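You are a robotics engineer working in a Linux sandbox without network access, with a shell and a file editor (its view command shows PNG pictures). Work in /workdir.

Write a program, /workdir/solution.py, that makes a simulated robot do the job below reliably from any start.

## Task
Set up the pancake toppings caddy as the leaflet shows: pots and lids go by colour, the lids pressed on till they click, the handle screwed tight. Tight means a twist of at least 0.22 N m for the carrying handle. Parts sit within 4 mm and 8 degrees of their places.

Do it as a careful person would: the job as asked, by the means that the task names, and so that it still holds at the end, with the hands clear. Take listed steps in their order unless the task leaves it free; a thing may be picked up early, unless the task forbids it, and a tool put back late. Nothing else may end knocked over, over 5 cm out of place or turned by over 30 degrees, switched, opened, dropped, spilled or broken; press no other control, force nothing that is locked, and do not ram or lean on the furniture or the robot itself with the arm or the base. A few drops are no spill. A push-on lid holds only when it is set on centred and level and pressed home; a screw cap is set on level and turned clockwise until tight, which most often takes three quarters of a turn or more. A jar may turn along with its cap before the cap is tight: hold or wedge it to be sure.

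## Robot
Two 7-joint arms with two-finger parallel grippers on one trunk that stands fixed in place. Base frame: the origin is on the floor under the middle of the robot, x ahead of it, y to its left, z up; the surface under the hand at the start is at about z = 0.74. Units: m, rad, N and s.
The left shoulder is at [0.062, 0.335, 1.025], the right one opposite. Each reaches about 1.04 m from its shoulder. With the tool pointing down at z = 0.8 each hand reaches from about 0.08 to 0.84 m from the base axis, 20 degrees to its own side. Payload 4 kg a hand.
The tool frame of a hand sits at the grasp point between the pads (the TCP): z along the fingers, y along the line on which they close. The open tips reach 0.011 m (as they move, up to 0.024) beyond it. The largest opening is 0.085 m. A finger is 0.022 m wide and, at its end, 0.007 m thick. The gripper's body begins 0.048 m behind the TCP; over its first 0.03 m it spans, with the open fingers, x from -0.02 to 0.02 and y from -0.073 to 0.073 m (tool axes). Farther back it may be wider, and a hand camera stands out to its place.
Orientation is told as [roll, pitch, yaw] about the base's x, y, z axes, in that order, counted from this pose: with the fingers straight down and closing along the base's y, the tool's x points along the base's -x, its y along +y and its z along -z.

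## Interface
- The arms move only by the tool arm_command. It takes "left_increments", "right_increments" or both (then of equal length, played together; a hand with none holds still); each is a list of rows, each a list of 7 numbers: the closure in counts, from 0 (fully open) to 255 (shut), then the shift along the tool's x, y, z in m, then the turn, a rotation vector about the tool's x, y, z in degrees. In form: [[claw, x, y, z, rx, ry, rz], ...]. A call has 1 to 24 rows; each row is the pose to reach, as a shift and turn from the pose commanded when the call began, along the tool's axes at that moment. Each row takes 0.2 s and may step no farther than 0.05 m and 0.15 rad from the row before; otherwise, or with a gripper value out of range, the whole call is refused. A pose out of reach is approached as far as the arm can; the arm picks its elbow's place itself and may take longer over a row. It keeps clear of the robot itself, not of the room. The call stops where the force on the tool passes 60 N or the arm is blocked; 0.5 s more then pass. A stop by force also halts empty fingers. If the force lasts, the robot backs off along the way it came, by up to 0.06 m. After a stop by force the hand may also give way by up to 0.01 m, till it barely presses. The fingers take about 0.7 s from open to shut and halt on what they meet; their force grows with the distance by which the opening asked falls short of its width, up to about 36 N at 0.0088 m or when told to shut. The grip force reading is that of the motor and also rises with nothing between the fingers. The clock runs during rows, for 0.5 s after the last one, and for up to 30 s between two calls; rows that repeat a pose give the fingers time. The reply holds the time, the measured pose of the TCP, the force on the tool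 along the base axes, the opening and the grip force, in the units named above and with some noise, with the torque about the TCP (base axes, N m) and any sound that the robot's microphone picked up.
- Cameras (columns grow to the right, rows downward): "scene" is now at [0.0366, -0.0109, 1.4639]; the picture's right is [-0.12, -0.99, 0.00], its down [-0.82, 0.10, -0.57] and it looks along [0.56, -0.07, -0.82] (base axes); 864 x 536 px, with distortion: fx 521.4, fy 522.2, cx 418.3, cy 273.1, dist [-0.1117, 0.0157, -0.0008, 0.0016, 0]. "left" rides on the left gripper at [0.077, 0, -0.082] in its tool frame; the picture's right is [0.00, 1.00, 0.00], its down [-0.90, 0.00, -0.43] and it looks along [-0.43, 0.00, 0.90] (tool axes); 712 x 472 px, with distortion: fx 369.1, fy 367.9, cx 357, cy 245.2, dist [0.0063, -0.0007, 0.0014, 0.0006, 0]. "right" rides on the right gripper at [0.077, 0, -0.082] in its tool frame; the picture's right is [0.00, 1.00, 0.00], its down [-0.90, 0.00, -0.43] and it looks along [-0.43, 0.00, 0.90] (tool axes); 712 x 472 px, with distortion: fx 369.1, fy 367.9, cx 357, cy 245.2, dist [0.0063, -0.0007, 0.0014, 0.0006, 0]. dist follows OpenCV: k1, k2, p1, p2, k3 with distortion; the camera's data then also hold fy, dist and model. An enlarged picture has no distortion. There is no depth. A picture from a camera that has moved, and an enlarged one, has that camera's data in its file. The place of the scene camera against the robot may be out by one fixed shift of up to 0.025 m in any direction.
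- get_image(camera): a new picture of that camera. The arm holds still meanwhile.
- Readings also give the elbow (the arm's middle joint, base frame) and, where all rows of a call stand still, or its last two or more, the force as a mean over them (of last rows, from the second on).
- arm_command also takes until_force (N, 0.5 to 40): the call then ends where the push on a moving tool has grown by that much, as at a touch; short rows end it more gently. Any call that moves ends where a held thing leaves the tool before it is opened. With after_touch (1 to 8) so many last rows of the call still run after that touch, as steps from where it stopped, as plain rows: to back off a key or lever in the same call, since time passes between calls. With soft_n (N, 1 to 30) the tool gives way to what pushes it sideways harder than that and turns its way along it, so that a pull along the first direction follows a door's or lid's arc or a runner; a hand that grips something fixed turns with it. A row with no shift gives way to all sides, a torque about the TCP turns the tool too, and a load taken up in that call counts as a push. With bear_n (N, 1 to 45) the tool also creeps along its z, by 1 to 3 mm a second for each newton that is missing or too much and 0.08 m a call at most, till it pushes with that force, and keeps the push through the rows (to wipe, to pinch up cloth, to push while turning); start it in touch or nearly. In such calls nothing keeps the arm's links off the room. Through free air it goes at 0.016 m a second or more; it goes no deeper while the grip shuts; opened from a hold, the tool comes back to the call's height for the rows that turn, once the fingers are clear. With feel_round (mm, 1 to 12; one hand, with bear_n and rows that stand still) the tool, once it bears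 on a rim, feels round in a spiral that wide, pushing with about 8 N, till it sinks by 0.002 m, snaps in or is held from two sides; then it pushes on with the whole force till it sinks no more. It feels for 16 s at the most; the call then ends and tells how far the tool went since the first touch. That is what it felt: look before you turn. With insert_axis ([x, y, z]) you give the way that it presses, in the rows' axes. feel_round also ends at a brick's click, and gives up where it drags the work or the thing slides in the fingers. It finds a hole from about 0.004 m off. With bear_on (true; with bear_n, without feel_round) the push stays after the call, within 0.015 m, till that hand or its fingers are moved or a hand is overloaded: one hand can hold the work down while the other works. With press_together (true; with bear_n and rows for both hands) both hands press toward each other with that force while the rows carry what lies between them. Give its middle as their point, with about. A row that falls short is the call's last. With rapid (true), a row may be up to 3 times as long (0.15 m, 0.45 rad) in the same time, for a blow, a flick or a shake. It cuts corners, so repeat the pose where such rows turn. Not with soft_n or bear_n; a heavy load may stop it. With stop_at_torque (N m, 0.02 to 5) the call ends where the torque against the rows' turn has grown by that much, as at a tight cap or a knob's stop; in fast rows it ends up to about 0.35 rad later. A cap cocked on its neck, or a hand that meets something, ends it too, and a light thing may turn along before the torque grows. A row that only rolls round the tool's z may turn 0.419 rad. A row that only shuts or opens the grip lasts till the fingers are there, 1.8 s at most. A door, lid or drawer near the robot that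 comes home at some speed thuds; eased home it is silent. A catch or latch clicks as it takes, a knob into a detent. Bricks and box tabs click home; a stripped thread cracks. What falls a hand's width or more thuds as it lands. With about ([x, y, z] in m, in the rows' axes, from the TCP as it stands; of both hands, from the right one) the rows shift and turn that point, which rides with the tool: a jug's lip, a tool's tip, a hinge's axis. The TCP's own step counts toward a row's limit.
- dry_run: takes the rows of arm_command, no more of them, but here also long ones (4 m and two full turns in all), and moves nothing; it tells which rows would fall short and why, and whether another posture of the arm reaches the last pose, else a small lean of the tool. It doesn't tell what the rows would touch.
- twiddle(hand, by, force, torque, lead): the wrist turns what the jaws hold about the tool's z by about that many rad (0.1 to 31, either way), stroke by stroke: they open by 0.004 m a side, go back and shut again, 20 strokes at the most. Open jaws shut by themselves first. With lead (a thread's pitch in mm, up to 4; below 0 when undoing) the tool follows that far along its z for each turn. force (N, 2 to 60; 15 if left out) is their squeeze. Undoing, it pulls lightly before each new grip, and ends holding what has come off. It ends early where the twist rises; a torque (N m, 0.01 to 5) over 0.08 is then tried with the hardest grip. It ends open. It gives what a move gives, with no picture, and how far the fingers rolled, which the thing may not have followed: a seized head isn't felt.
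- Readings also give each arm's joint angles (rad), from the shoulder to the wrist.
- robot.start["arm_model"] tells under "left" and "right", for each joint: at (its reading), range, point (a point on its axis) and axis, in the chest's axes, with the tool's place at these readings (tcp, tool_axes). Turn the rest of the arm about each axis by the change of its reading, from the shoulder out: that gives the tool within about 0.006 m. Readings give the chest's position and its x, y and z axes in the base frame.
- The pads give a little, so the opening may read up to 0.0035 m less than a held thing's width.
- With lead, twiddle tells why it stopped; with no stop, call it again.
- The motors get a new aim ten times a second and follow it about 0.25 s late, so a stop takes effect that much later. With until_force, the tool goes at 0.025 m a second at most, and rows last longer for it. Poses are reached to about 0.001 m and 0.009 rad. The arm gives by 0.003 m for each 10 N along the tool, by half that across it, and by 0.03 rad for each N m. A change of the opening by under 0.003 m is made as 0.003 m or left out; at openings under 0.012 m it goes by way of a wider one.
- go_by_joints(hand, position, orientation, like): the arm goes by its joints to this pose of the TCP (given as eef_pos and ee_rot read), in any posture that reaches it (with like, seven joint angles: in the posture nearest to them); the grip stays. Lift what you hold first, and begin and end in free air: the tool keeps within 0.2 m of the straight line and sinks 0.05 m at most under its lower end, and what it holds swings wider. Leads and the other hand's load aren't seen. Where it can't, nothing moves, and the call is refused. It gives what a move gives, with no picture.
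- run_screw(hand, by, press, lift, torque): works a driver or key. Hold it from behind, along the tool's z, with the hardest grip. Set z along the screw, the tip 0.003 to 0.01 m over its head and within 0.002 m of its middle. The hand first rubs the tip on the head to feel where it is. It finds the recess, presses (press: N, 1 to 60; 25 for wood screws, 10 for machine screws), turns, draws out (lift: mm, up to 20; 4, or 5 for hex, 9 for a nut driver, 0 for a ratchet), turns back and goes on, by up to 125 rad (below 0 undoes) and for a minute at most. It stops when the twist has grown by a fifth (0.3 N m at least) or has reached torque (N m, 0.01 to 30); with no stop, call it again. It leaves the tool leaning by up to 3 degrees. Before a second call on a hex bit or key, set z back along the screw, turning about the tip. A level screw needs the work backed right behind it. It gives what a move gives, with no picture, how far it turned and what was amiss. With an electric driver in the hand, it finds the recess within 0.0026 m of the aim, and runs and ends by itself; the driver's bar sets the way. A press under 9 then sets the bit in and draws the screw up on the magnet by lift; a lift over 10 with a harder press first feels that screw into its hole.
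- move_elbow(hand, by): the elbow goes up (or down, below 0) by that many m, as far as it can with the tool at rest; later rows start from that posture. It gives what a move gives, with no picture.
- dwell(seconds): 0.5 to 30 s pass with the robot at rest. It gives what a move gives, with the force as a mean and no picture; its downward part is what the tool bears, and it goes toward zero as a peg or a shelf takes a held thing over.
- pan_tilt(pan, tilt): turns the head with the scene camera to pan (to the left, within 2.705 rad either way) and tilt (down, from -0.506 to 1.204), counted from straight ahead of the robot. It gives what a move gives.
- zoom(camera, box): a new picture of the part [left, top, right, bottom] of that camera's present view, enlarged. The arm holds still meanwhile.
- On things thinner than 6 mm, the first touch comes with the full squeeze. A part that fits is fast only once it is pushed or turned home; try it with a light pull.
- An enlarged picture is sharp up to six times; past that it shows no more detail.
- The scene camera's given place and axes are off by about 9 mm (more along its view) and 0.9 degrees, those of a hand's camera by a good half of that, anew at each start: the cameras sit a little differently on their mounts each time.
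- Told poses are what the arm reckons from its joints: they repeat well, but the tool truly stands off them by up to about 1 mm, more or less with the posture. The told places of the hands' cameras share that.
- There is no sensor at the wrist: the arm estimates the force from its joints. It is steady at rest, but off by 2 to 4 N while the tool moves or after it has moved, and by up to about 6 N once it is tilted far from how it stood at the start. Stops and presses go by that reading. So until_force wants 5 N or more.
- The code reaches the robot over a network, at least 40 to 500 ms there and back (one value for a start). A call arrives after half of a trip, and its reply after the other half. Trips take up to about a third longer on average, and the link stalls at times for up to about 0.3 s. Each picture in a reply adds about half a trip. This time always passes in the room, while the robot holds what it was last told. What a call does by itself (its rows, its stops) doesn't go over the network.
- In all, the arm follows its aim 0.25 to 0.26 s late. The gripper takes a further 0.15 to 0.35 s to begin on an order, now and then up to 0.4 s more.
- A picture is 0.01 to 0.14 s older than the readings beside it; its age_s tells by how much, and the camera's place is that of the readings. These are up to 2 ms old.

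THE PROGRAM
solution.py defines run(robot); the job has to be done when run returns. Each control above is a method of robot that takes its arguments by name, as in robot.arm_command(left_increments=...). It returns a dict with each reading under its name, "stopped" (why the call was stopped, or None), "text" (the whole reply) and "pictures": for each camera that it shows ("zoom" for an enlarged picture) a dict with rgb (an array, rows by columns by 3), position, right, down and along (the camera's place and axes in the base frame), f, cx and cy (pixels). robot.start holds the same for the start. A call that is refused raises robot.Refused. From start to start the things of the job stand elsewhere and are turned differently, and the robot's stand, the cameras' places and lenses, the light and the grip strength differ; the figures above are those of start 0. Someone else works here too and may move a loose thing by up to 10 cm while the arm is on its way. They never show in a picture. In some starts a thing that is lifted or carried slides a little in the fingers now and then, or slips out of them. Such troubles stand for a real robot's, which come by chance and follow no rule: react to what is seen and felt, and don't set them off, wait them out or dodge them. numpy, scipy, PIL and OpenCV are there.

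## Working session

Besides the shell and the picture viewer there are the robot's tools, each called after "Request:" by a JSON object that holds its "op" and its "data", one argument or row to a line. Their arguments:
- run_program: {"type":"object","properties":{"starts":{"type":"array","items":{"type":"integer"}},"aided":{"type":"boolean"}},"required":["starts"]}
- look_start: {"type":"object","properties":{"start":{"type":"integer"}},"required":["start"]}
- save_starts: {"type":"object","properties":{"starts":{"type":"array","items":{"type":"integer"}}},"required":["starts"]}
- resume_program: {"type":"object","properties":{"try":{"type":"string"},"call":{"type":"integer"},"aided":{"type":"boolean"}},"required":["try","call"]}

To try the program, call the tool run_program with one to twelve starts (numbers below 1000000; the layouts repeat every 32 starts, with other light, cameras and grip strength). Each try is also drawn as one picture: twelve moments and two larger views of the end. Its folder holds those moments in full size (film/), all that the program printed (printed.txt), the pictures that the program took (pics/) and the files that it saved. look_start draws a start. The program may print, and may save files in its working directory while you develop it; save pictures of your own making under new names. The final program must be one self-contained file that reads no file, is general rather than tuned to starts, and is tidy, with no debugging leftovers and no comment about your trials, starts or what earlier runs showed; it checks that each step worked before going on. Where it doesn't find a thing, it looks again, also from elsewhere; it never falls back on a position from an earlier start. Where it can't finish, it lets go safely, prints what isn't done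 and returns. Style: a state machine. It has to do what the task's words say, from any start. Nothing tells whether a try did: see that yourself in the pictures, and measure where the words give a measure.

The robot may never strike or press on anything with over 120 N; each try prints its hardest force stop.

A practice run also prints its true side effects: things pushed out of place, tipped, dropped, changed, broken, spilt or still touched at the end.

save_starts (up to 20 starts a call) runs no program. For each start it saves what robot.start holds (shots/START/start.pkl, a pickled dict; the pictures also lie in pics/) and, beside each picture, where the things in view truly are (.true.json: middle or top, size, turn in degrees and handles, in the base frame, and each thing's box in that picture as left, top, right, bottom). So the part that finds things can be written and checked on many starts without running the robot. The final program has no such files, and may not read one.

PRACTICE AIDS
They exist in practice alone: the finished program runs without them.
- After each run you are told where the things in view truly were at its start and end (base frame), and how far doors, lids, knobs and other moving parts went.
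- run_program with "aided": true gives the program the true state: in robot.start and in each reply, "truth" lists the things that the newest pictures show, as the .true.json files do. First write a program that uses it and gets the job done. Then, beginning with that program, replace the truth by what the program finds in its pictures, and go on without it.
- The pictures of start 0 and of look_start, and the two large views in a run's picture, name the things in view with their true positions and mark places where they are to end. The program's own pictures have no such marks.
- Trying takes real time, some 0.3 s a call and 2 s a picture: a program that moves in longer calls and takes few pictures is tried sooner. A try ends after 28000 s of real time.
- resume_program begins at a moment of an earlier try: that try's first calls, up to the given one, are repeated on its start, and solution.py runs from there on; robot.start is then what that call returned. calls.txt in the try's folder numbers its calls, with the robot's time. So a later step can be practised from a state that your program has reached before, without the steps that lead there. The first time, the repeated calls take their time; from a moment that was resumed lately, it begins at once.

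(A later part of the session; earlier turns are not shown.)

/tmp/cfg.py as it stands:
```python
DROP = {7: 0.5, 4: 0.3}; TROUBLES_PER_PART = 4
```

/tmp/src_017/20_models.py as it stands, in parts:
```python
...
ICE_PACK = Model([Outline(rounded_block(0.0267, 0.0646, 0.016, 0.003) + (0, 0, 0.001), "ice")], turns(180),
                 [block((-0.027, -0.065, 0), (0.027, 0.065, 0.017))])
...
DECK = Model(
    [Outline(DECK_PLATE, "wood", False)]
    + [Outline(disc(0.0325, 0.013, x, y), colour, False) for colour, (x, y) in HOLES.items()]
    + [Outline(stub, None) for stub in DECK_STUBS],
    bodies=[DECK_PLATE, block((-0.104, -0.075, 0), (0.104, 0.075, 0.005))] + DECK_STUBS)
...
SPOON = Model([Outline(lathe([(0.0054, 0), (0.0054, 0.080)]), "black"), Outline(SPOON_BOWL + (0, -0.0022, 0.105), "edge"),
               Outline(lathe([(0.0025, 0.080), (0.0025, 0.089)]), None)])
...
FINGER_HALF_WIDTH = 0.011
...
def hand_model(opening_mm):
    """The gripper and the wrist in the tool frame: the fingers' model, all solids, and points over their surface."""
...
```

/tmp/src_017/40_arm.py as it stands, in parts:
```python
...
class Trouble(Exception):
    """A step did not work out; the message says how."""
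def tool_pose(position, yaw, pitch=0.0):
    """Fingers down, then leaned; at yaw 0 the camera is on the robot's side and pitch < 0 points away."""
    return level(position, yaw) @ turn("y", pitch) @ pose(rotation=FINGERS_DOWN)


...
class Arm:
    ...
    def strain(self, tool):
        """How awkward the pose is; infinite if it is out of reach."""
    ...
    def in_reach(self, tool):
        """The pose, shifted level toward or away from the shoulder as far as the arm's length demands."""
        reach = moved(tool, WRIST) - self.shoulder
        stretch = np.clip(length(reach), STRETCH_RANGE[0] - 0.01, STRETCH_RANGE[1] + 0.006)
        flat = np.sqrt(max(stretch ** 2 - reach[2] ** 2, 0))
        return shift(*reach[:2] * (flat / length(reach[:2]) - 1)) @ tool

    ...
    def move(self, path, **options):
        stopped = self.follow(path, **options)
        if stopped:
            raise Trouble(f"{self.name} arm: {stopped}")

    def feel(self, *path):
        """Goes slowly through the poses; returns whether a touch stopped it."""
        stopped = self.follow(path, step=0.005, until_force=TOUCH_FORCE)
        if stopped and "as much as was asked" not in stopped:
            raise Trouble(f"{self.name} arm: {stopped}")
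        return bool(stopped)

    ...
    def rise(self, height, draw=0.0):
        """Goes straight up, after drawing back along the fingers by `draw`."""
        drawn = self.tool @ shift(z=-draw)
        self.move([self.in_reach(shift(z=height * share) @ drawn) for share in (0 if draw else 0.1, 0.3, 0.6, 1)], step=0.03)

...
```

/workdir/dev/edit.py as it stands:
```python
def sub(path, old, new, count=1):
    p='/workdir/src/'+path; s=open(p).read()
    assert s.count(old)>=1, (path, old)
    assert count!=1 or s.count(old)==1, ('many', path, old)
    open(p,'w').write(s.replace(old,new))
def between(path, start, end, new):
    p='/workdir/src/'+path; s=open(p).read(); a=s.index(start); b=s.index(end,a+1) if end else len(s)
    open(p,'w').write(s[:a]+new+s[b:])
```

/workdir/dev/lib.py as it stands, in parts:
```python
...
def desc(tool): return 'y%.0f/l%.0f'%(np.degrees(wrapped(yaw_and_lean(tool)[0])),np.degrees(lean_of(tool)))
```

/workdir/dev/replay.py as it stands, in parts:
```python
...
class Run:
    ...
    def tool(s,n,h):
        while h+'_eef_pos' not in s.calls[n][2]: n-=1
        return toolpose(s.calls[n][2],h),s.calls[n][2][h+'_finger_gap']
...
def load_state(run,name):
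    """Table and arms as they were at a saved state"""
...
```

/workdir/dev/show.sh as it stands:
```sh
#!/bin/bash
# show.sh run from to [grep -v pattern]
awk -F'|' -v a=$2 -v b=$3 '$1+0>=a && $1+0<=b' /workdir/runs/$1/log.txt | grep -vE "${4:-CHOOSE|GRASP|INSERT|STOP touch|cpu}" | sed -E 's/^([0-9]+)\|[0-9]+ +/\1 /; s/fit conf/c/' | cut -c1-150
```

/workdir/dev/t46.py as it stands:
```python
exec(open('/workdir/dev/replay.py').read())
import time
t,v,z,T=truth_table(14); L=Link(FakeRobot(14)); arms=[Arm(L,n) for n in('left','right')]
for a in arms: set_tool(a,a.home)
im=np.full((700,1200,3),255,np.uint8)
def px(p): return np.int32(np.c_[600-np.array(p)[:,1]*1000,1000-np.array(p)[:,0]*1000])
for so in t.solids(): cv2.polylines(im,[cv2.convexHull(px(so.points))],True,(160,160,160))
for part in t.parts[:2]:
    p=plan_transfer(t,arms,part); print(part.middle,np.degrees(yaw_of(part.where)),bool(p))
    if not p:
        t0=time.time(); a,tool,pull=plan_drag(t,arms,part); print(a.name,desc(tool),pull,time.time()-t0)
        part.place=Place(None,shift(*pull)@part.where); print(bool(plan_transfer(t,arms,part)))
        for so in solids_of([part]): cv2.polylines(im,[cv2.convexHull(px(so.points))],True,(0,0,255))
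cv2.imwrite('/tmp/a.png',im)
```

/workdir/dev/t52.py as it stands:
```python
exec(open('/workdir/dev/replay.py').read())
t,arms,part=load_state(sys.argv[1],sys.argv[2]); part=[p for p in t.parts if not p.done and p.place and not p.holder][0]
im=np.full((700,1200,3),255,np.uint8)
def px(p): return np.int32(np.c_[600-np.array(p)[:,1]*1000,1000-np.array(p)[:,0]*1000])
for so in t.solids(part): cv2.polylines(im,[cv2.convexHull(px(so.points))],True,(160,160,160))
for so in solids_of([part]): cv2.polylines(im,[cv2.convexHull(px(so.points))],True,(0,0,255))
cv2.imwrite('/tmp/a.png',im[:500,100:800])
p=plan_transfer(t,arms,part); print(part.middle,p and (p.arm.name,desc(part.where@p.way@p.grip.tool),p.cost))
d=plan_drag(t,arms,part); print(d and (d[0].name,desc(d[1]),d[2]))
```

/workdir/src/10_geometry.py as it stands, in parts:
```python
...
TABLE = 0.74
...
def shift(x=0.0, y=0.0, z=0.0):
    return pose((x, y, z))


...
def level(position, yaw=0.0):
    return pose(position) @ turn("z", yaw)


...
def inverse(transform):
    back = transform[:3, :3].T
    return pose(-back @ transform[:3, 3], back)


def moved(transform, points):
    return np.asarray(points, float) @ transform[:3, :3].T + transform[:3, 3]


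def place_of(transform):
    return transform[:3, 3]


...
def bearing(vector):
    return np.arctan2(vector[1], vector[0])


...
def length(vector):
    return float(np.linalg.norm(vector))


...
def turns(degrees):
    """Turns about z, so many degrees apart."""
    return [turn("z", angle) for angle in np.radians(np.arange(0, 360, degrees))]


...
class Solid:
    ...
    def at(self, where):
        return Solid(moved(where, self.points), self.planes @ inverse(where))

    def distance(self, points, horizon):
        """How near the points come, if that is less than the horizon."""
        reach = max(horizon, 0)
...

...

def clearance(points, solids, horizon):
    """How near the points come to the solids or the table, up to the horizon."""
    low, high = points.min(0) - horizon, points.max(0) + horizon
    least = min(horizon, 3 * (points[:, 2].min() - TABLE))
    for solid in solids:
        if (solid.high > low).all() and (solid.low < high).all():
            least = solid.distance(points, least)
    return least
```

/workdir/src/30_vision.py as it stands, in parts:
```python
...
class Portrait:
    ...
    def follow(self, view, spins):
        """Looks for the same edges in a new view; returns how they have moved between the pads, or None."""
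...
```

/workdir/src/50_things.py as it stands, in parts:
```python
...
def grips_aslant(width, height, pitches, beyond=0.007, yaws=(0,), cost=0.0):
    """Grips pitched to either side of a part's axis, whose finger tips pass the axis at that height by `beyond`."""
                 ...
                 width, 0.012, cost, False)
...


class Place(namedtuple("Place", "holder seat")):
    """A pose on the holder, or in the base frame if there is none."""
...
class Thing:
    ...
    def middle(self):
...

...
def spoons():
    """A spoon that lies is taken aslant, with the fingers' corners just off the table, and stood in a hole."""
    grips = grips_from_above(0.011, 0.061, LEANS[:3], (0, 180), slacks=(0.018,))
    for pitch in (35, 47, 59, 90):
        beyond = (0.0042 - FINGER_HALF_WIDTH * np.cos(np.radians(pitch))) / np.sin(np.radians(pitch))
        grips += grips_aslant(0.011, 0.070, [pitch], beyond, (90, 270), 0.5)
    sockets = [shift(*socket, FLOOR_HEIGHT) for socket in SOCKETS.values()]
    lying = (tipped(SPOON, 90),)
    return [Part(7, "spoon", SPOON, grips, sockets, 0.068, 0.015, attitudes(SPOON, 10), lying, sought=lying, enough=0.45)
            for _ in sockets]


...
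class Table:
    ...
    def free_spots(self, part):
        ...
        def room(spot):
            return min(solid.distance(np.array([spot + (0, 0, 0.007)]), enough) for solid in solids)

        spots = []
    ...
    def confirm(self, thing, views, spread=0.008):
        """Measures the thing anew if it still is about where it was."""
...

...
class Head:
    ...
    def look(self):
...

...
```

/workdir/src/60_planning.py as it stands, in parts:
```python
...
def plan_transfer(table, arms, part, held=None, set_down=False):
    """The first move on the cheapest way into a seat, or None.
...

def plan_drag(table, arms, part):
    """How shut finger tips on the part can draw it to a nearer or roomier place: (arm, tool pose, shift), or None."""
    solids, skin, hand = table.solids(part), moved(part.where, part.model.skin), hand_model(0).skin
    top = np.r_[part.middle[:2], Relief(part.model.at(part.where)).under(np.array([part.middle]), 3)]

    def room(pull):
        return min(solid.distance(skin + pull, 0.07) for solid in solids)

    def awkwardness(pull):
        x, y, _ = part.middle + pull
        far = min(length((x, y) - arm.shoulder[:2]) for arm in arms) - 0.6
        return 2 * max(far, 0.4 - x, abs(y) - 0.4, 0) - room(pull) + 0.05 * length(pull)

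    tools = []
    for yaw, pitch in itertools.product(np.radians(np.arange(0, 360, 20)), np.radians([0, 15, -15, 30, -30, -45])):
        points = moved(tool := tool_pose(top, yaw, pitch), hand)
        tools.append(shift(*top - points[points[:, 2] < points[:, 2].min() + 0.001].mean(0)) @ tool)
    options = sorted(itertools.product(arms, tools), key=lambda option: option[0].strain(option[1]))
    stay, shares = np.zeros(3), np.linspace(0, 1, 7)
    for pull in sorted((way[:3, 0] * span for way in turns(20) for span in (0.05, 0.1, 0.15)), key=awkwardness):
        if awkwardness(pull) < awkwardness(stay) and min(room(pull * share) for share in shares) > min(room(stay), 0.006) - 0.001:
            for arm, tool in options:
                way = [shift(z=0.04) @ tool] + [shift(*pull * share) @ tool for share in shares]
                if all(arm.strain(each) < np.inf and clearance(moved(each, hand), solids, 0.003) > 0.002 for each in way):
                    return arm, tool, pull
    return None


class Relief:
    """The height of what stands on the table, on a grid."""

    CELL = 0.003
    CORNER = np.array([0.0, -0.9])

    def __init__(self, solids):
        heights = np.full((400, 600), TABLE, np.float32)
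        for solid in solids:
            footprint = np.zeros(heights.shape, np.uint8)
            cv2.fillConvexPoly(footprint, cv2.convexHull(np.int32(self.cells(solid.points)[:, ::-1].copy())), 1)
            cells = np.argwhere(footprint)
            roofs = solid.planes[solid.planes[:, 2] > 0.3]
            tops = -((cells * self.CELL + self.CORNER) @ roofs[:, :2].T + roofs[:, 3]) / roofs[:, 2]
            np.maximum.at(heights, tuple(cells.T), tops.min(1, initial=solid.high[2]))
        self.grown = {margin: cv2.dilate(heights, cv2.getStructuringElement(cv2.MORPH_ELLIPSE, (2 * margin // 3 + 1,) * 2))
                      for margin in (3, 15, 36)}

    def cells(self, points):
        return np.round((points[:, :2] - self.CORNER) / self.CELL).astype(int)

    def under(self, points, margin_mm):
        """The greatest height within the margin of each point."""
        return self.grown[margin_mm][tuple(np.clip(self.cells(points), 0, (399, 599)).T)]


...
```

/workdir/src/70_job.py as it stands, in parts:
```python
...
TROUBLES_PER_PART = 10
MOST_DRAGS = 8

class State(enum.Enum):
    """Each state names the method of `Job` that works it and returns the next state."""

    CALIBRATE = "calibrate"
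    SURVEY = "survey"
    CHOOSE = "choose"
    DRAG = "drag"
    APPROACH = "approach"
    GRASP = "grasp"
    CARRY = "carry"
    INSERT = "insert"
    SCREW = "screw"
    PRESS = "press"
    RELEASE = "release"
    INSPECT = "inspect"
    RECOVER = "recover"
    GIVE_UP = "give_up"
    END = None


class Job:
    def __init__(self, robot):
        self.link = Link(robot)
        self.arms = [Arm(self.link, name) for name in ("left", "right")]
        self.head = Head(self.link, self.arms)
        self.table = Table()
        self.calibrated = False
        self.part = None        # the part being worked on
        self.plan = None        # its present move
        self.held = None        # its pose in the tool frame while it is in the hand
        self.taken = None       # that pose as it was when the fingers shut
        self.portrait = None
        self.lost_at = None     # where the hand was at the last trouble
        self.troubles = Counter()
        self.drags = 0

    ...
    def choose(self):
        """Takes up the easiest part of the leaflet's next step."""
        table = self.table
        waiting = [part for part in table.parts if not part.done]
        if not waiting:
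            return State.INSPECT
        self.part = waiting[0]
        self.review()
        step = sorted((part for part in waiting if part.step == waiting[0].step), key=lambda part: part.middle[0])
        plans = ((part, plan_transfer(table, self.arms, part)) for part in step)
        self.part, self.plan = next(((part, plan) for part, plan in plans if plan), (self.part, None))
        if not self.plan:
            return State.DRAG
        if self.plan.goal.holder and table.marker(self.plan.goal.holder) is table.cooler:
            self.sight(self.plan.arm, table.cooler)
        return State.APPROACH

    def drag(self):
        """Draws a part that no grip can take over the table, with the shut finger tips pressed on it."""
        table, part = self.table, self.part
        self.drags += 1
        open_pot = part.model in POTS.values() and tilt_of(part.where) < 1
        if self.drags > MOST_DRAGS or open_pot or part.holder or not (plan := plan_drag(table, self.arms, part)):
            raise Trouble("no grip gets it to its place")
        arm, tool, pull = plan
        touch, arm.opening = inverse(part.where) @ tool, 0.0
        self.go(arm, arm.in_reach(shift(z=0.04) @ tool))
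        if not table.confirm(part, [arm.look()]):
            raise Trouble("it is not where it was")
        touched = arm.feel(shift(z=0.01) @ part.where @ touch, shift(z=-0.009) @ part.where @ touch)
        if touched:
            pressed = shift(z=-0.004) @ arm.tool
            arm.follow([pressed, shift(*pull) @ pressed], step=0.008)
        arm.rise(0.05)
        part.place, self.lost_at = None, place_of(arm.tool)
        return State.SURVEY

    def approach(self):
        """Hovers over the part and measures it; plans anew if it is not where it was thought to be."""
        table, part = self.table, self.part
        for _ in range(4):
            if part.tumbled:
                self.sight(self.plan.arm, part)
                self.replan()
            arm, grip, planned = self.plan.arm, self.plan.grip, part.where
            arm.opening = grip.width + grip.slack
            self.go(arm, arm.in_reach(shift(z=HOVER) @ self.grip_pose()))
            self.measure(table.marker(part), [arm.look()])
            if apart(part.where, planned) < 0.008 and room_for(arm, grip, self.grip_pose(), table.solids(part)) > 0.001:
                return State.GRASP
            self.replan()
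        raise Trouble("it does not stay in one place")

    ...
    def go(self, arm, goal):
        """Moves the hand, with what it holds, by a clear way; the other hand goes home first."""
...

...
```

View /tmp/a.png

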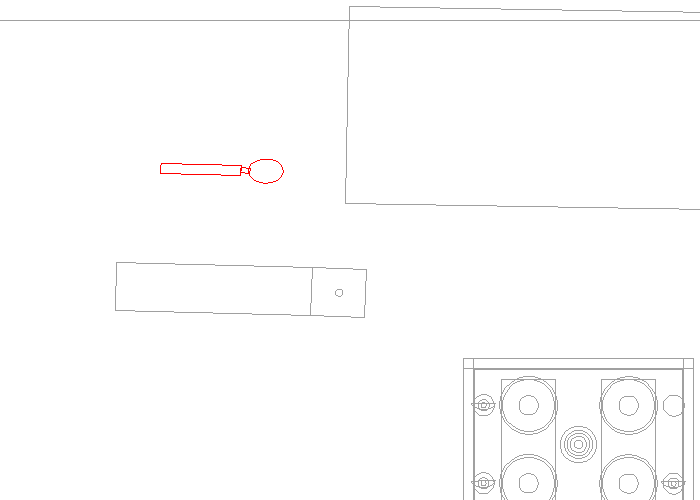

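```bash
cd /workdir && cat > dev/t53.py <<'EOF'
exec(open('/workdir/dev/replay.py').read())
R=Run(sys.argv[1]); h=sys.argv[4]
for n in range(int(sys.argv[2]),int(sys.argv[3])+1):
    c,k,r=R.calls[n]
    if c!='arm_command': continue
    t,g=R.tool(n,h); pts=moved(t,hand_model(round(g*1000)).skin); low=pts[pts[:,2]<pts[:,2].min()+0.001].mean(0)
    print(n,len(list(k.values())[0]),k.get('until_force'),desc(t),'low',np.round(low*1000,1),'gap %.1f'%(g*1000),'F',r[h+'_ft_force'],(r['stopped'] or '')[:50])
EOF
python3 dev/t53.py 018_start14 769 775 left; grep -n -m3 "DRAG" runs/018_start14/log.txt;  python3 dev/t53.py 018_start14 $(grep -m1 DRAG runs/018_start14/log.txt | cut -d'|' -f1 | awk '{print $1+1,$1+9}') left; grep -A6 -m1 DRAG runs/018_start14/log.txt | cut -c1-120
```

```text
769 4 None y-180/l15 low [829.5 277.2 790.2] gap 0.0 F [-0.4, 1.0, -0.6] 
771 10 7 y179/l19 low [828.4 275.5 751.3] gap 0.0 F [-2.1, 1.2, 1.2] stopped in row 10 (left hand): the force on the to
772 14 None y179/l18 low [750.8 339.9 746.8] gap 0.0 F [0.2, 1.6, 0.9] 
773 4 None y179/l18 low [751.2 340.4 796.8] gap 0.0 F [-2.5, 0.9, 0.3] 
774 21 None y90/l0 low [ 370.9  582.8 1055.4] gap 0.0 F [-0.8, -0.1, -0.4] 
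62:68|138 DRAG ice pack 
441:724|1384 DRAG spoon 
453:746|1465 DRAG spoon 
69 24 None y90/l0 low [ 369.5  581.6 1068.9] gap 85.3 F [-0.9, -0.9, 0.9] 
70 1 None y90/l0 low [ 369.5  581.6 1068.9] gap 85.3 F [-0.8, -0.8, 0.8] 
71 24 None y-173/l27 low [839.  282.4 845.9] gap 0.0 F [-1.7, 1.4, 0.2] 
72 4 None y-160/l30 low [900.8 244.2 798.3] gap 0.0 F [-2.3, 2.3, -0.3] 
74 11 7 y-159/l30 low [898.8 243.6 757.6] gap 0.0 F [-2.9, 1.0, 1.6] stopped in row 11 (left hand): the force on the to
75 14 None y-159/l30 low [823.8 306.9 757.3] gap 0.0 F [0.1, -0.3, 3.9] 
76 4 None y-159/l30 low [822.4 308.1 803.9] gap 0.0 F [-1.2, 0.9, -1.1] 
77 24 None y90/l0 low [ 368.4  579.9 1055.7] gap 0.0 F [-0.3, -1.5, -1.0] 
68|138 DRAG ice pack 
73|157   fit conf ice pack 0.76/120 (-1.4 -0.0 0.0)0.6d T(0.4 -0.1 0.0)0.8d
74|160     arm_command STOP touch  
76|165 SURVEY ice pack 
78|171   fit conf leaflet 0.88/187 (0.2 -0.0 0.0)0.1d 
78|171   fit conf deck 0.91/232 (-0.1 -0.1 -0.0)0.0d T(-0.2 -0.3 -0.3)0.1d
78|171   fit conf spoon rack 0.99/120 (0.0 -0.2 -0.0)0.0d 
```

```bash
cd /workdir && cat > /tmp/e.py <<'EOF'
exec(open('/workdir/dev/edit.py').read())
between('10_geometry.py','def clearance(',None,'''def nearness(points, solids, horizon):
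    """How near the points come to the solids, up to the horizon."""
    low, high, least = points.min(0) - abs(horizon), points.max(0) + abs(horizon), horizon
    for solid in solids:
        if (solid.high > low).all() and (solid.low < high).all():
            least = solid.distance(points, least)
    return least


def clearance(points, solids, horizon):
    """The same with the table included; being flat and well known, it counts as three times as far."""
    return nearness(points, solids, min(horizon, 3 * (points[:, 2].min() - TABLE)))


''')
between('60_planning.py','def plan_drag(','class Relief','''def plan_push(table, arms, part):
    """How shut fingers can push the part to a nearer or roomier place: (arm, tool pose behind it, shift), or None."""
    solids, own = table.solids(part), part.model.at(part.where)
    skin, hand = moved(part.where, part.model.skin), hand_model(0).skin
    shares = np.linspace(0, 1, 7)

    def room(push):
        return nearness(skin + push, solids, 0.07)

    def awkwardness(push):
        x, y, _ = part.middle + push
        far = min(length((x, y) - arm.shoulder[:2]) for arm in arms) - 0.6
        return 2 * max(far, 0.4 - x, abs(y) - 0.4, 0) - room(push) + 0.05 * length(push)

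    def behind(push, yaw, pitch):
        points = moved(tool := tool_pose((0, 0, 0), bearing(push) + yaw, pitch), hand)
        tips = points[points[:, 2] < points[:, 2].min() + 0.001].mean(0)
        tool = shift(*np.r_[part.middle[:2], skin[:, 2].min() + 0.0025] - tips) @ tool
        while nearness(moved(tool, hand), own, 0.005) < 0.005:
            tool = shift(*-0.003 * push / length(push)) @ tool
        return tool

    stay = np.zeros(3)
    for push in sorted((way[:3, 0] * span for way in turns(15) for span in (0.04, 0.08, 0.12)), key=awkwardness):
        if awkwardness(push) < awkwardness(stay) and min(room(push * share) for share in shares) > min(room(stay), 0.006) - 0.001:
            tools = [behind(push, yaw, pitch) for yaw in np.radians([0, 90, 180, 270]) for pitch in np.radians([0, 15, -15, 30, -30, -42])]
            for arm, tool in sorted(itertools.product(arms, tools), key=lambda option: option[0].strain(option[1])):
                way = [shift(z=0.04) @ tool] + [shift(*push * share) @ tool for share in shares]
                if all(arm.strain(each) < np.inf and nearness(moved(each, hand), solids, 0.003) > 0.002 for each in way):
                    return arm, tool, push
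    return None


''')
between('70_job.py','    def drag(self)','    def approach','''    def push(self):
        """Pushes a part that no grip can take over the table with the shut fingers."""
        table, part = self.table, self.part
        self.pushes += 1
        if self.pushes > MOST_PUSHES or part.holder or not (plan := plan_push(table, self.arms, part)):
            raise Trouble("no grip gets it to its place")
        arm, tool, push = plan
        behind, arm.opening = inverse(part.where) @ tool, 0.0
        self.go(arm, arm.in_reach(shift(z=0.05) @ tool))
        if not table.confirm(part, [arm.look()]):
            raise Trouble("it is not where it was")
        tool = part.where @ behind
        arm.feel(shift(z=0.02) @ tool, tool, shift(*push) @ tool)
        arm.move([shift(*-0.006 * push / length(push)) @ arm.tool])
        arm.rise(0.05)
        part.place, self.lost_at = None, place_of(arm.tool)
        return State.SURVEY

''')
sub('70_job.py','DRAG = "drag"','PUSH = "push"')
sub('70_job.py','State.DRAG','State.PUSH')
sub('70_job.py','MOST_DRAGS','MOST_PUSHES')
sub('70_job.py','self.drags','self.pushes')
sub('50_things.py','''            return min(solid.distance(np.array([spot + (0, 0, 0.007)]), enough) for solid in solids)
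''','''            return nearness(np.array([spot + (0, 0, 0.007)]), solids, enough)
''')
EOF
python3 /tmp/e.py; sed -i 's/plan_drag/plan_push/' dev/t46.py dev/t52.py; python3 dev/t46.py; python3 dev/t52.py 018_start14 915_choose
cat > dev/t44.py <<'EOF'
exec(open('/workdir/dev/replay.py').read())
import time
t,arms,part=load_state('017_start1','567_choose')
part=[p for p in t.parts[-4:] if not p.done and not p.holder][0]
rng=np.random.default_rng(int(sys.argv[1])); solids=t.solids(part); n=0
im=np.full((700,1200,3),255,np.uint8)
def px(p): return np.int32(np.c_[600-np.array(p)[:,1]*1000,1000-np.array(p)[:,0]*1000])
for so in solids: cv2.polylines(im,[cv2.convexHull(px(so.points))],True,(160,160,160))
while n<int(sys.argv[2]):
    w=level((rng.uniform(0.3,0.9),rng.uniform(-0.2,0.5),TABLE),rng.uniform(0,7))@part.rests[0]
    near=nearness(moved(w,SPOON.skin),solids,0.1)
    if near<0 or near>0.025 and w[0,3]<0.8: continue
    n+=1; part.place=Place(None,w); out=[]; t0=time.time()
    for k in range(5):
        p=plan_transfer(t,arms,part)
        if p: break
        d=plan_push(t,arms,part)
        if not d: break
        a=part.middle; part.place=Place(None,shift(*d[2])@part.where); cv2.arrowedLine(im,*px([a,part.middle]),(0,0,0))
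    cv2.polylines(im,[px(moved(w,[(0,0,0),(0,0,0.12)]))],False,(0,0,255) if not p else (0,150,0) if k<1 else (255,0,0),2)
    print('%d%s:%.0fs'%(k,'' if p else 'NONE',time.time()-t0),end=' ')
cv2.imwrite('/tmp/a.png',im[:,:900])
EOF
python3 dev/t44.py 0 30
```

```text
[0.898  0.244  0.7485] -19.0 False
left y-30/l42 [-0.0346  0.02    0.    ] 1.5587639808654785
False
[ 0.726  -0.069   0.7485] -4.0 True
[0.83   0.2778 0.7454] None
('left', 'y165/l15', array([-0.0773,  0.0207,  0.    ]))
0:7s 4NONE:31s 0:6s 3:24s 0NONE:9s 1NONE:11s 0:5s 0:5s 0:5s 1NONE:10s 1NONE:9s 0:5s 1:10s 0:5s 4NONE:25s 0NONE:5s 1:10s 0:5s 0:5s 0:5s 0NONE:6s 1:10s 0:5s 0:5s 1NONE:10s 1NONE:11s 3:23s 0:5s 1:12s 0:5s 
```

View /tmp/a.png

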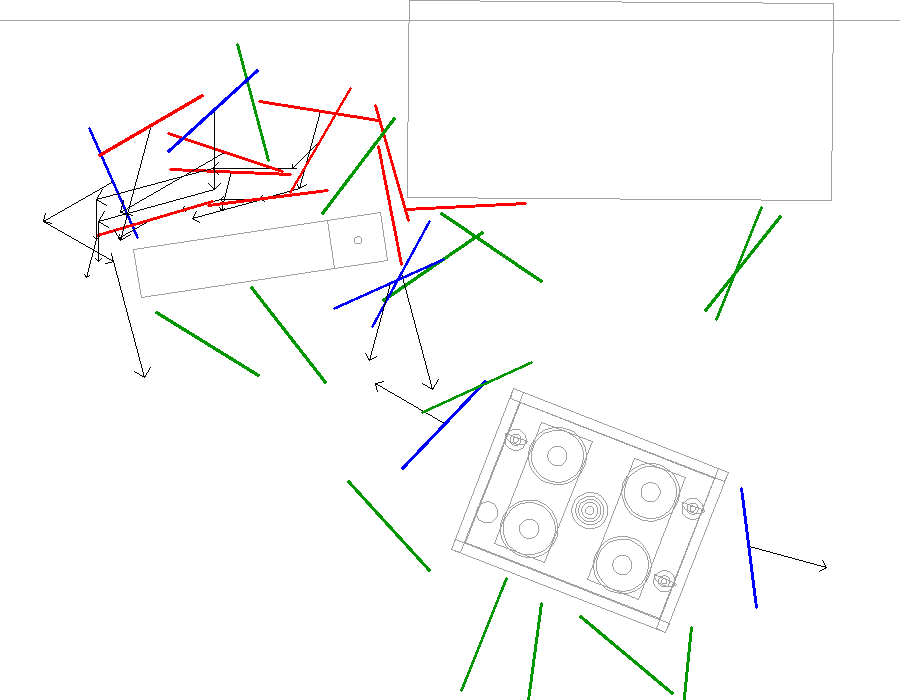

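```bash
cd /workdir && cat > /tmp/e.py <<'EOF'
exec(open('/workdir/dev/edit.py').read())
between('60_planning.py','def plan_push(','class Relief','''def plan_push(table, arms, part):
    """How shut fingers can slide the part to a nearer or roomier place: (arm, tool pose, shift), or None.

    They press on top of a flat part, and stand behind any other.
    """
    solids, own = table.solids(part), part.model.at(part.where)
    skin, hand = moved(part.where, part.model.skin), hand_model(0).skin
    flat = part.model in (ICE_PACK, DECK)
    height = Relief(own).under(np.array([part.middle]), 3)[0] if flat else skin[:, 2].min() + 0.0025

    def room(push):
        return nearness(skin + push, solids, 0.07)

    def awkwardness(push):
        x, y, _ = part.middle + push
        far = min(length((x, y) - arm.shoulder[:2]) for arm in arms) - 0.6
        return 2 * max(far, 0.4 - x, abs(y) - 0.4, 0) - room(push) + 0.05 * length(push)

    def at_part(push, yaw, pitch):
        points = moved(tool := tool_pose((0, 0, 0), bearing(push) + yaw, pitch), hand)
        tips = points[points[:, 2] < points[:, 2].min() + 0.001].mean(0)
        tool = shift(*np.r_[part.middle[:2], height] - tips) @ tool
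        while not flat and nearness(moved(tool, hand), own, 0.005) < 0.005:
            tool = shift(*-0.003 * push / length(push)) @ tool
        return tool

    stay, shares = np.zeros(3), np.linspace(0, 1, 7)
    for push in sorted((way[:3, 0] * span for way in turns(15) for span in (0.04, 0.08, 0.12)), key=awkwardness):
        tightest = min(room(push * share) for share in shares)
        if awkwardness(push) < awkwardness(stay) and tightest > min(room(stay), 0.006) - 0.001:
            tools = [at_part(push, *np.radians(angles)) for angles in itertools.product(range(0, 360, 90), range(-30, 31, 15))]
            for arm, tool in sorted(itertools.product(arms, tools), key=lambda option: option[0].strain(option[1])):
                way = [shift(z=0.04) @ tool] + [shift(*push * share) @ tool for share in shares]
                if all(arm.strain(each) < np.inf and nearness(moved(each, hand), solids, 0.003) > 0.002 for each in way):
                    return arm, tool, push
    return None


''')
between('70_job.py','    def push(self)','    def approach','''    def push(self):
        """Slides a part that no grip can take over the table with the shut fingers."""
        table, part = self.table, self.part
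        self.pushes += 1
        if self.pushes > MOST_PUSHES or part.holder or not (plan := plan_push(table, self.arms, part)):
            raise Trouble("no grip gets it to its place")
        arm, tool, push = plan
        on_part, arm.opening = inverse(part.where) @ tool, 0.0
        self.go(arm, arm.in_reach(shift(z=0.05) @ tool))
        if not table.confirm(part, [arm.look()]):
            raise Trouble("it is not where it was")
        press = shift(z=-0.005 * (part.model in (ICE_PACK, DECK)))
        arm.feel(shift(z=0.02) @ part.where @ on_part, press @ part.where @ on_part)
        arm.follow([press @ arm.tool, shift(*push) @ press @ arm.tool], step=0.007, until_force=16)
        arm.rise(0.05, draw=0.008)
        part.place, self.lost_at = None, place_of(arm.tool)
        return State.SURVEY

''')
sub('50_things.py','for pitch in (35, 47, 59, 90):','for pitch in (35, 47, 59, 90, 122):')
sub('50_things.py','''        beyond = (0.0042 - FINGER_HALF_WIDTH * np.cos(np.radians(pitch))) / np.sin(np.radians(pitch))
''','''        beyond = (0.0042 - FINGER_HALF_WIDTH * abs(np.cos(np.radians(pitch)))) / np.sin(np.radians(pitch))
''')
sub('50_things.py','grips_aslant(0.011, 0.070, [pitch], beyond, (90, 270), 0.5)','grips_aslant(0.011, 0.070, [pitch], beyond, [90], 0.5)')
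EOF
python3 /tmp/e.py; python3 dev/t46.py; python3 dev/t44.py 0 20; echo 'DROP = {7: 0.6, 4: 0.3, "range": (0.15, 0.95)}; TROUBLES_PER_PART = 5' > /tmp/cfg.py; dev/build.sh dev/debug.py /tmp/cfg.py dev/drops.py
```

```text
[0.898  0.244  0.7485] -19.0 False
left y150/l30 [-0.0693  0.04    0.    ] 0.13325738906860352
True
[ 0.726  -0.069   0.7485] -4.0 True
0:4s 4NONE:19s 0:3s 0:3s 0NONE:5s 1NONE:7s 0:4s 0:4s 0:4s 1NONE:7s 1NONE:7s 0:4s 1:7s 0:4s 0:4s 0NONE:4s 1:7s 0:3s 0:4s 0:4s 
```

Request:
{"op": "run_program", "data": {
  "starts": [14,1,3,7],
  "aided": true
}}

```text
start 14: the program ran to its end; ended at 3168 s after 974 calls; force stops 0; side effects: none; picture: runs/019_start14/film.png
truly, at the start (base frame, m): marble cooler middle [0.555, -0.077, 0.783], turned 90.0 degrees; ice pack middle [0.898, 0.244, 0.748], turned -19.0 degrees; ice pack middle [0.726, -0.069, 0.748], turned -4.0 degrees; sour cream pot middle [0.855, -0.397, 0.766], turned 89.0 degrees; apple sauce pot middle [0.613, -0.264, 0.766], turned -76.0 degrees; chives pot middle [0.73, -0.256, 0.766], turned -107.0 degrees; cranberry pot middle [0.596, -0.38, 0.766], turned -87.0 degrees; caddy deck middle [0.456, 0.26, 0.754], turned 80.0 degrees; topping spoon middle [0.713, 0.363, 0.809], turned -92.0 degrees; topping spoon middle [0.711, 0.313, 0.809], turned -92.0 degrees; topping spoon middle [0.71, 0.263, 0.809], turned -92.0 degrees; topping spoon middle [0.708, 0.213, 0.809], turned -92.0 degrees; blue pot lid middle [0.709, -0.474, 0.752], turned 165.0 degrees; yellow pot lid middle [0.421, -0.249, 0.752], turned -80.0 degrees; green pot lid middle [0.523, -0.462, 0.752], turned -100.0 degrees; red pot lid middle [0.526, -0.257, 0.752], turned -91.0 degrees
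truly, at the end (base frame, m): marble cooler middle [0.555, -0.078, 0.783], turned 90.0 degrees; sour cream pot middle [0.516, -0.129, 0.797], turned 157.0 degrees; apple sauce pot middle [0.516, -0.027, 0.797], turned -136.0 degrees; chives pot middle [0.594, -0.127, 0.797], turned -171.0 degrees; cranberry pot middle [0.594, -0.028, 0.797], turned -31.0 degrees; caddy deck middle [0.555, -0.078, 0.799], turned 90.0 degrees; topping spoon middle [0.713, 0.363, 0.809], turned -92.0 degrees; topping spoon middle [0.711, 0.313, 0.809], turned -92.0 degrees; topping spoon middle [0.604, 0.318, 0.746], turned 66.0 degrees; topping spoon middle [0.712, 0.216, 0.809], turned -104.0 degrees; blue pot lid middle [0.516, -0.129, 0.828], turned -159.0 degrees; yellow pot lid middle [0.516, -0.027, 0.828], turned -90.0 degrees; green pot lid middle [0.594, -0.127, 0.828], turned -82.0 degrees; red pot lid middle [0.594, -0.028, 0.828], turned -73.0 degrees; carrying handle middle [0.555, -0.078, 0.846], turned 16.0 degrees; sieve disc middle [0.53, 0.545, 0.75], turned -90.0 degrees
handle: the handle is not where it was
spoon: practice drop
spoon: it does not stand in its hole
spoon: practice drop
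spoon: the spoon is not where it was
spoon: the spoon is not where it was
spoon: the spoon is not where it was
spoon: the spoon is not where it was
spoon: the spoon is not where it was
spoon: the spoon is not where it was
Not done: spoon, spoon, spoon, spoon

start 1: the program ran to its end; ended at 1254 s after 616 calls; force stops 0; side effects: none; picture: runs/019_start1/film.png
truly, at the start (base frame, m): marble cooler middle [0.49, 0.01, 0.783], turned 69.0 degrees; ice pack middle [0.735, 0.08, 0.748], turned 0.0 degrees; ice pack middle [0.687, -0.074, 0.748], turned 170.0 degrees; sour cream pot middle [0.769, -0.29, 0.766], turned -69.0 degrees; apple sauce pot middle [0.549, -0.192, 0.766], turned -146.0 degrees; chives pot middle [0.698, -0.203, 0.766], turned -78.0 degrees; cranberry pot middle [0.647, -0.308, 0.766], turned -57.0 degrees; caddy deck middle [0.489, 0.353, 0.754], turned -174.0 degrees; topping spoon middle [0.73, 0.443, 0.809], turned -81.0 degrees; topping spoon middle [0.737, 0.394, 0.809], turned -81.0 degrees; topping spoon middle [0.745, 0.344, 0.809], turned -81.0 degrees; topping spoon middle [0.752, 0.295, 0.809], turned -81.0 degrees; blue pot lid middle [0.774, -0.427, 0.752], turned -23.0 degrees; yellow pot lid middle [0.468, -0.341, 0.752], turned 170.0 degrees; green pot lid middle [0.496, -0.468, 0.752], turned -141.0 degrees; red pot lid middle [0.453, -0.198, 0.752], turned -100.0 degrees
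truly, at the end (base frame, m): marble cooler middle [0.489, 0.01, 0.783], turned 69.0 degrees; sour cream pot middle [0.434, -0.024, 0.797], turned -29.0 degrees; apple sauce pot middle [0.471, 0.069, 0.797], turned -95.0 degrees; chives pot middle [0.507, -0.052, 0.797], turned -23.0 degrees; cranberry pot middle [0.543, 0.042, 0.797], turned -28.0 degrees; caddy deck middle [0.489, 0.009, 0.799], turned 69.0 degrees; topping spoon middle [0.487, 0.112, 0.815], turned 69.0 degrees; topping spoon middle [0.56, 0.084, 0.815], turned 69.0 degrees; topping spoon middle [0.491, -0.093, 0.815], turned 69.0 degrees; topping spoon middle [0.418, -0.066, 0.815], turned 66.0 degrees; blue pot lid middle [0.434, -0.024, 0.828], turned 14.0 degrees; yellow pot lid middle [0.471, 0.069, 0.828], turned -126.0 degrees; green pot lid middle [0.507, -0.052, 0.828], turned -75.0 degrees; red pot lid middle [0.543, 0.042, 0.828], turned -90.0 degrees; carrying handle middle [0.489, 0.01, 0.846], turned 84.0 degrees; end cap middle [0.505, 0.495, 0.748], turned -90.0 degrees
spoon: practice drop
The caddy is set up.

start 3: the program ran to its end; ended at 2428 s after 904 calls; force stops 0; side effects: none; picture: runs/019_start3/film.png
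truly, at the start (base frame, m): marble cooler middle [0.582, -0.031, 0.783], turned -102.0 degrees; ice pack middle [0.735, 0.087, 0.748], turned 0.0 degrees; ice pack middle [0.735, -0.08, 0.748], turned 0.0 degrees; sour cream pot middle [0.708, -0.293, 0.766], turned 16.0 degrees; apple sauce pot middle [0.54, -0.21, 0.766], turned -98.0 degrees; chives pot middle [0.701, -0.216, 0.766], turned -88.0 degrees; cranberry pot middle [0.619, -0.304, 0.766], turned -74.0 degrees; caddy deck middle [0.466, 0.266, 0.754], turned 18.0 degrees; topping spoon middle [0.745, 0.436, 0.809], turned -87.0 degrees; topping spoon middle [0.747, 0.386, 0.809], turned -87.0 degrees; topping spoon middle [0.75, 0.336, 0.809], turned -87.0 degrees; topping spoon middle [0.752, 0.286, 0.809], turned -87.0 degrees; blue pot lid middle [0.892, -0.339, 0.752], turned -65.0 degrees; yellow pot lid middle [0.528, -0.299, 0.752], turned -50.0 degrees; green pot lid middle [0.694, -0.45, 0.752], turned -75.0 degrees; red pot lid middle [0.331, -0.202, 0.752], turned -127.0 degrees
truly, at the end (base frame, m): marble cooler middle [0.582, -0.031, 0.783], turned -102.0 degrees; ice pack middle [0.572, -0.079, 0.762], turned -103.0 degrees; sour cream pot middle [0.534, -0.072, 0.797], turned 41.0 degrees; apple sauce pot middle [0.554, 0.026, 0.797], turned -43.0 degrees; chives pot middle [0.61, -0.088, 0.797], turned -49.0 degrees; cranberry pot middle [0.63, 0.01, 0.797], turned -49.0 degrees; caddy deck middle [0.582, -0.031, 0.799], turned 78.0 degrees; topping spoon middle [0.641, 0.054, 0.815], turned 78.0 degrees; topping spoon middle [0.565, 0.07, 0.815], turned 78.0 degrees; topping spoon middle [0.524, -0.115, 0.815], turned 76.0 degrees; topping spoon middle [0.55, -0.156, 0.746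], turned 75.0 degrees; blue pot lid middle [0.534, -0.072, 0.828], turned -78.0 degrees; yellow pot lid middle [0.554, 0.026, 0.828], turned 15.0 degrees; green pot lid middle [0.61, -0.088, 0.828], turned -87.0 degrees; red pot lid middle [0.63, 0.01, 0.828], turned -69.0 degrees; carrying handle middle [0.582, -0.031, 0.846], turned 138.0 degrees
handle: practice drop
spoon: practice drop
spoon: it is no longer between the fingers
spoon: practice drop
spoon: practice drop
spoon: no grip gets it to its place
spoon: no grip gets it to its place
spoon: no grip gets it to its place
spoon: no grip gets it to its place
Not done: spoon

start 7: the program ran to its end; ended at 2241 s after 827 calls; force stops 0; side effects: none; picture: runs/019_start7/film.png
truly, at the start (base frame, m): marble cooler middle [0.451, -0.018, 0.783], turned 26.0 degrees; ice pack middle [0.729, 0.069, 0.748], turned 3.0 degrees; ice pack middle [0.652, 0.063, 0.748], turned -178.0 degrees; sour cream pot middle [0.764, -0.306, 0.766], turned -98.0 degrees; apple sauce pot middle [0.588, -0.21, 0.766], turned 82.0 degrees; chives pot middle [0.675, -0.168, 0.766], turned -96.0 degrees; cranberry pot middle [0.601, -0.316, 0.766], turned -108.0 degrees; caddy deck middle [0.456, 0.259, 0.754], turned -78.0 degrees; topping spoon middle [0.699, 0.443, 0.809], turned -90.0 degrees; topping spoon middle [0.699, 0.393, 0.809], turned -90.0 degrees; topping spoon middle [0.699, 0.343, 0.809], turned -90.0 degrees; topping spoon middle [0.698, 0.293, 0.809], turned -90.0 degrees; blue pot lid middle [0.699, -0.428, 0.752], turned -169.0 degrees; yellow pot lid middle [0.472, -0.368, 0.752], turned -57.0 degrees; green pot lid middle [0.606, -0.445, 0.752], turned -81.0 degrees; red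 pot lid middle [0.448, -0.205, 0.752], turned -179.0 degrees
truly, at the end (base frame, m): marble cooler middle [0.451, -0.018, 0.783], turned 26.0 degrees; sour cream pot middle [0.513, -0.031, 0.797], turned -97.0 degrees; apple sauce pot middle [0.423, -0.076, 0.797], turned 118.0 degrees; chives pot middle [0.477, 0.039, 0.797], turned -76.0 degrees; cranberry pot middle [0.388, -0.006, 0.797], turned -108.0 degrees; caddy deck middle [0.45, -0.019, 0.799], turned -153.0 degrees; topping spoon middle [0.646, 0.389, 0.746], turned 35.0 degrees; topping spoon middle [0.552, -0.011, 0.815], turned -153.0 degrees; topping spoon middle [0.518, 0.059, 0.815], turned -153.0 degrees; topping spoon middle [0.748, 0.266, 0.809], turned 1.0 degrees; blue pot lid middle [0.513, -0.031, 0.828], turned -137.0 degrees; yellow pot lid middle [0.423, -0.076, 0.828], turned -13.0 degrees; green pot lid middle [0.477, 0.039, 0.828], turned -22.0 degrees; red pot lid middle [0.388, -0.006, 0.828], turned -171.0 degrees; carrying handle middle [0.451, -0.018, 0.846], turned -88.0 degrees; end cap middle [0.505, 0.495, 0.748], turned -90.0 degrees
spoon: practice drop
spoon: the fingers shut to 5 mm
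spoon: practice drop
spoon: it stopped 18 mm above its place
spoon: it stopped 23 mm above its place
spoon: the spoon is not where it was
spoon: it does not stand in its hole
Not done: spoon, spoon
```

```bash
cd /workdir; X="STOP touch|cpu|c leaf|INSERT|c deck|SURVEY|RECOVER|GRASP|hold|cand|CHOOSE"; echo == 14; dev/show.sh 019_start14 1 9999 "$X" | grep -B8 -A3 -m1 "handle is not where"; n=$(grep -m1 "DROPPED spoon" runs/019_start14/log.txt | cut -d'|' -f1); dev/show.sh 019_start14 $n 9999 "$X" | cut -c1-125 | head -62
```

```text
== 14
191 c handle 0.69/87 (-0.5 -0.6 -0.0)0.0d C(-0.1 -0.1 -0.1) tilt 82/82 z16
196 c handle 0.72/140 (1.3 -0.0 -0.0)0.8d C(0.7 0.1 -0.1) tilt 82/82 z16
196 c handle 0.63/227 (-0.0 -0.0 -0.0)0.0d C(0.7 0.1 -0.1) tilt 82/82 z16
199 CARRY handle held (0.6 0.0 0.1)0.0d gap 36.0
205 lean sank 0.0 h 0.8
205 RELEASE handle at (0.6 0.6 0.8)0.2d F[ 0.3 -0.6  1.5]
208 APPROACH handle right cost 0.5 w36 yaw -135 lean 0 final True from (480.0 160.0 772.0) to (555.1 -77.9 813.5)
213 c handle 0.00/66 (-3.0 -2.0 0.0)0.0d 
213 TROUBLE the handle is not where it was
218 c leaflet 0.82/187 (-0.3 0.2 0.0)0.0d 
218 c spoon rack 0.98/121 (-0.1 -0.2 -0.0)0.0d 
218 c deck 0.87/226 (0.6 -0.4 -0.0)0.1d T(0.6 -0.3 -0.5)-0.1d
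526 DROPPED spoon 8/28 (583.9 253.8 768.0)
526 TROUBLE practice drop
530 c leaflet 0.88/187 (-0.1 -0.0 0.0)0.0d 
530 c spoon rack 0.98/125 (0.6 0.7 -0.0)0.2d 
530 c deck 0.87/150 (0.9 -0.2 0.0)0.1d T(1.1 0.0 -0.5)-0.2d
536 exam spoon 0.2 (528.6 249.2) True (523.1 269.5 745.4) C(1.1 2.5 -0.6) tilt 90/90 z6
542 exam spoon 0.06 (523.1 269.5) True (522.7 267.6 745.4) C(0.7 0.6 -0.6) tilt 90/90 z6
543 APPROACH spoon left cost 21.1 w11 yaw 161 lean 0 final False from (522.7 267.6 745.4) to (390.6 -53.0 745.4)
549 exam spoon 0.06 (522.7 267.6) True (523.2 269.4 745.4) C(1.2 2.4 -0.6) tilt 90/90 z6
551 c spoon 0.69/121 (-3.8 -1.7 -0.0)0.5d C(-2.4 1.3 -0.6) tilt 90/90 z6
556 c spoon 0.66/167 (-1.6 0.7 -0.0)0.1d C(-4.0 1.9 -0.6) tilt 90/90 z6
556 c spoon 0.67/288 (0.7 -0.3 -0.0)0.0d C(-3.3 1.6 -0.6) tilt 90/90 z6
559 CARRY spoon held (-1.0 0.0 0.1)0.0d gap 10.9
565 lean sank 0.0 h 0.0
565 RELEASE spoon at (-0.0 -0.3 0.0)0.3d F[-0.1  1.7  1.1]
568 APPROACH spoon right cost 13.6 w11 yaw -60 lean 43 final False from (360.0 -0.0 745.4) to (709.2 213.8 748.0)
578 exam spoon 0.06 (360.0 -0.0) True (361.7 -4.0 745.4) C(-0.3 0.0 0.4) tilt 90/90 z5
581 c spoon 0.72/116 (4.0 -0.8 -0.0)2.1d C(1.7 -2.0 0.4) tilt 90/90 z5
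588 c spoon 0.47/78 (0.4 -1.6 0.0)0.1d C(2.2 -3.5 0.4) tilt 90/90 z5
588 c spoon 0.66/196 (-2.6 -0.3 -0.0)1.6d C(1.1 -3.0 0.4) tilt 90/90 z5
591 CARRY spoon held (-0.7 0.0 -0.3)0.0d gap 10.9
594 c spoon rack 0.99/133 (-0.6 -0.9 0.0)0.0d 
598 lean sank 6.6 h 11.1
598 RELEASE spoon at (0.1 0.1 11.1)0.3d F[-1.   1.7  0.5]
604 c spoon rack 0.94/748 (-0.5 0.3 0.0)0.2d 
604 spin False -35.8 true [-104.0]
604 TROUBLE it does not stand in its hole
607 c leaflet 0.86/187 (0.4 -0.3 0.0)0.1d 
607 c spoon rack 0.98/125 (0.6 0.4 -0.0)0.1d 
607 c deck 0.86/149 (0.0 -0.2 -0.0)0.1d T(1.1 -0.2 -0.5)-0.1d
614 exam spoon 0.2 (675.2 185.3) True (563.4 44.1 750.1) C(-148.6 -171.9 -58.9) tilt 93/6 z69
622 exam spoon 0.06 (563.4 44.1) True (547.3 44.7 745.4) C(-164.7 -171.3 -63.6) tilt 90/6 z69
623 APPROACH spoon left cost 1.4 w11 yaw -92 lean 0 final True from (710.3 263.5 809.3) to (595.3 16.7 754.0)
625 c spoon rack 0.82/336 (-0.4 -0.2 0.0)0.1d 
630 c spoon rack 0.88/217 (-0.3 -0.9 0.0)0.0d 
630 c spoon rack 0.85/552 (0.2 0.5 0.0)0.0d 
633 CARRY spoon held (-0.5 0.0 0.7)0.0d gap 10.9
636 DROPPED spoon 4/28 (651.1 277.3 788.0)
636 TROUBLE practice drop
640 c leaflet 0.85/187 (0.2 0.1 0.0)0.2d 
640 c spoon rack 0.98/129 (0.6 0.6 -0.0)0.1d 
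640 c deck 0.88/149 (-0.1 0.2 0.0)0.1d T(1.0 -0.0 -0.5)-0.2d
647 exam spoon 0.2 (592.7 285.8) True (603.6 318.3 745.4) C(-0.4 0.3 -0.6) tilt 90/90 z6
654 exam spoon 0.06 (603.6 318.3) True (603.4 318.2 745.4) C(-0.6 0.2 -0.6) tilt 90/90 z6
661 exam spoon 0.2 (592.7 285.8) True (715.1 217.2 827.2) C(3.1 1.2 18.2) tilt 8/6 z69
669 exam spoon 0.2 (792.6 241.7) True (724.3 260.7 785.8) C(12.3 44.7 -23.2) tilt 86/6 z69
677 exam spoon 0.06 (724.3 260.7) False [([0.713, 0.363, 0.809], 0), ([0.711, 0.313, 0.809], 0), ([0.604, 0.318, 0.746], 90),
677 c spoon 0.16/311 (8.3 3.6 0.0)0.1d C(20.7 48.4 -23.2) tilt 86/6 z69
684 exam spoon 0.2 (441.0 -609.5) True (337.6 -417.9 830.8) C(-374.4 -633.9 21.8) tilt 97/6 z69
691 exam spoon 0.06 (337.6 -417.9) False [([0.713, 0.363, 0.809], 0), ([0.711, 0.313, 0.809], 0), ([0.604, 0.318, 0.746], 90)
691 c spoon 0.00/333 (1.2 2.3 0.0)5.3d C(-367.7 -632.5 21.8) tilt 97/6 z69
697 exam spoon 0.2 (398.1 -609.0) False [([0.713, 0.363, 0.809], 0), ([0.711, 0.313, 0.809], 0), ([0.604, 0.318, 0.746], 90),
703 exam spoon 0.06 (403.6 -614.9) True (437.5 -612.2 753.7) C(-274.5 -828.2 -55.3) tilt 90/6 z69
704 APPROACH spoon right cost 13.3 w11 yaw -6 lean 36 final False from (437.5 -612.2 753.7) to (708.9 213.6 748.0)
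710 exam spoon 0.06 (437.5 -612.2) False [([0.713, 0.363, 0.809], 0), ([0.711, 0.313, 0.809], 0), ([0.604, 0.318, 0.746], 90)
710 c spoon 0.31/354 (-1.0 -9.0 -0.0)0.1d C(-275.6 -837.3 -55.3) tilt 90/6 z69
710 TROUBLE the spoon is not where it was
714 c leaflet 0.87/187 (-0.6 0.0 0.0)0.2d 
714 c spoon rack 0.97/129 (-0.1 0.1 -0.0)0.0d 
714 c deck 0.88/149 (-0.0 -0.2 0.0)0.0d T(0.9 -0.2 -0.5)-0.2d
720 exam spoon 0.2 (444.8 -598.4) True (379.1 -398.0 862.3) C(-332.9 -614.0 53.3) tilt 72/6 z69
726 exam spoon 0.06 (379.1 -398.0) False [([0.713, 0.363, 0.809], 0), ([0.711, 0.313, 0.809], 0), ([0.604, 0.318, 0.746], 90)
```

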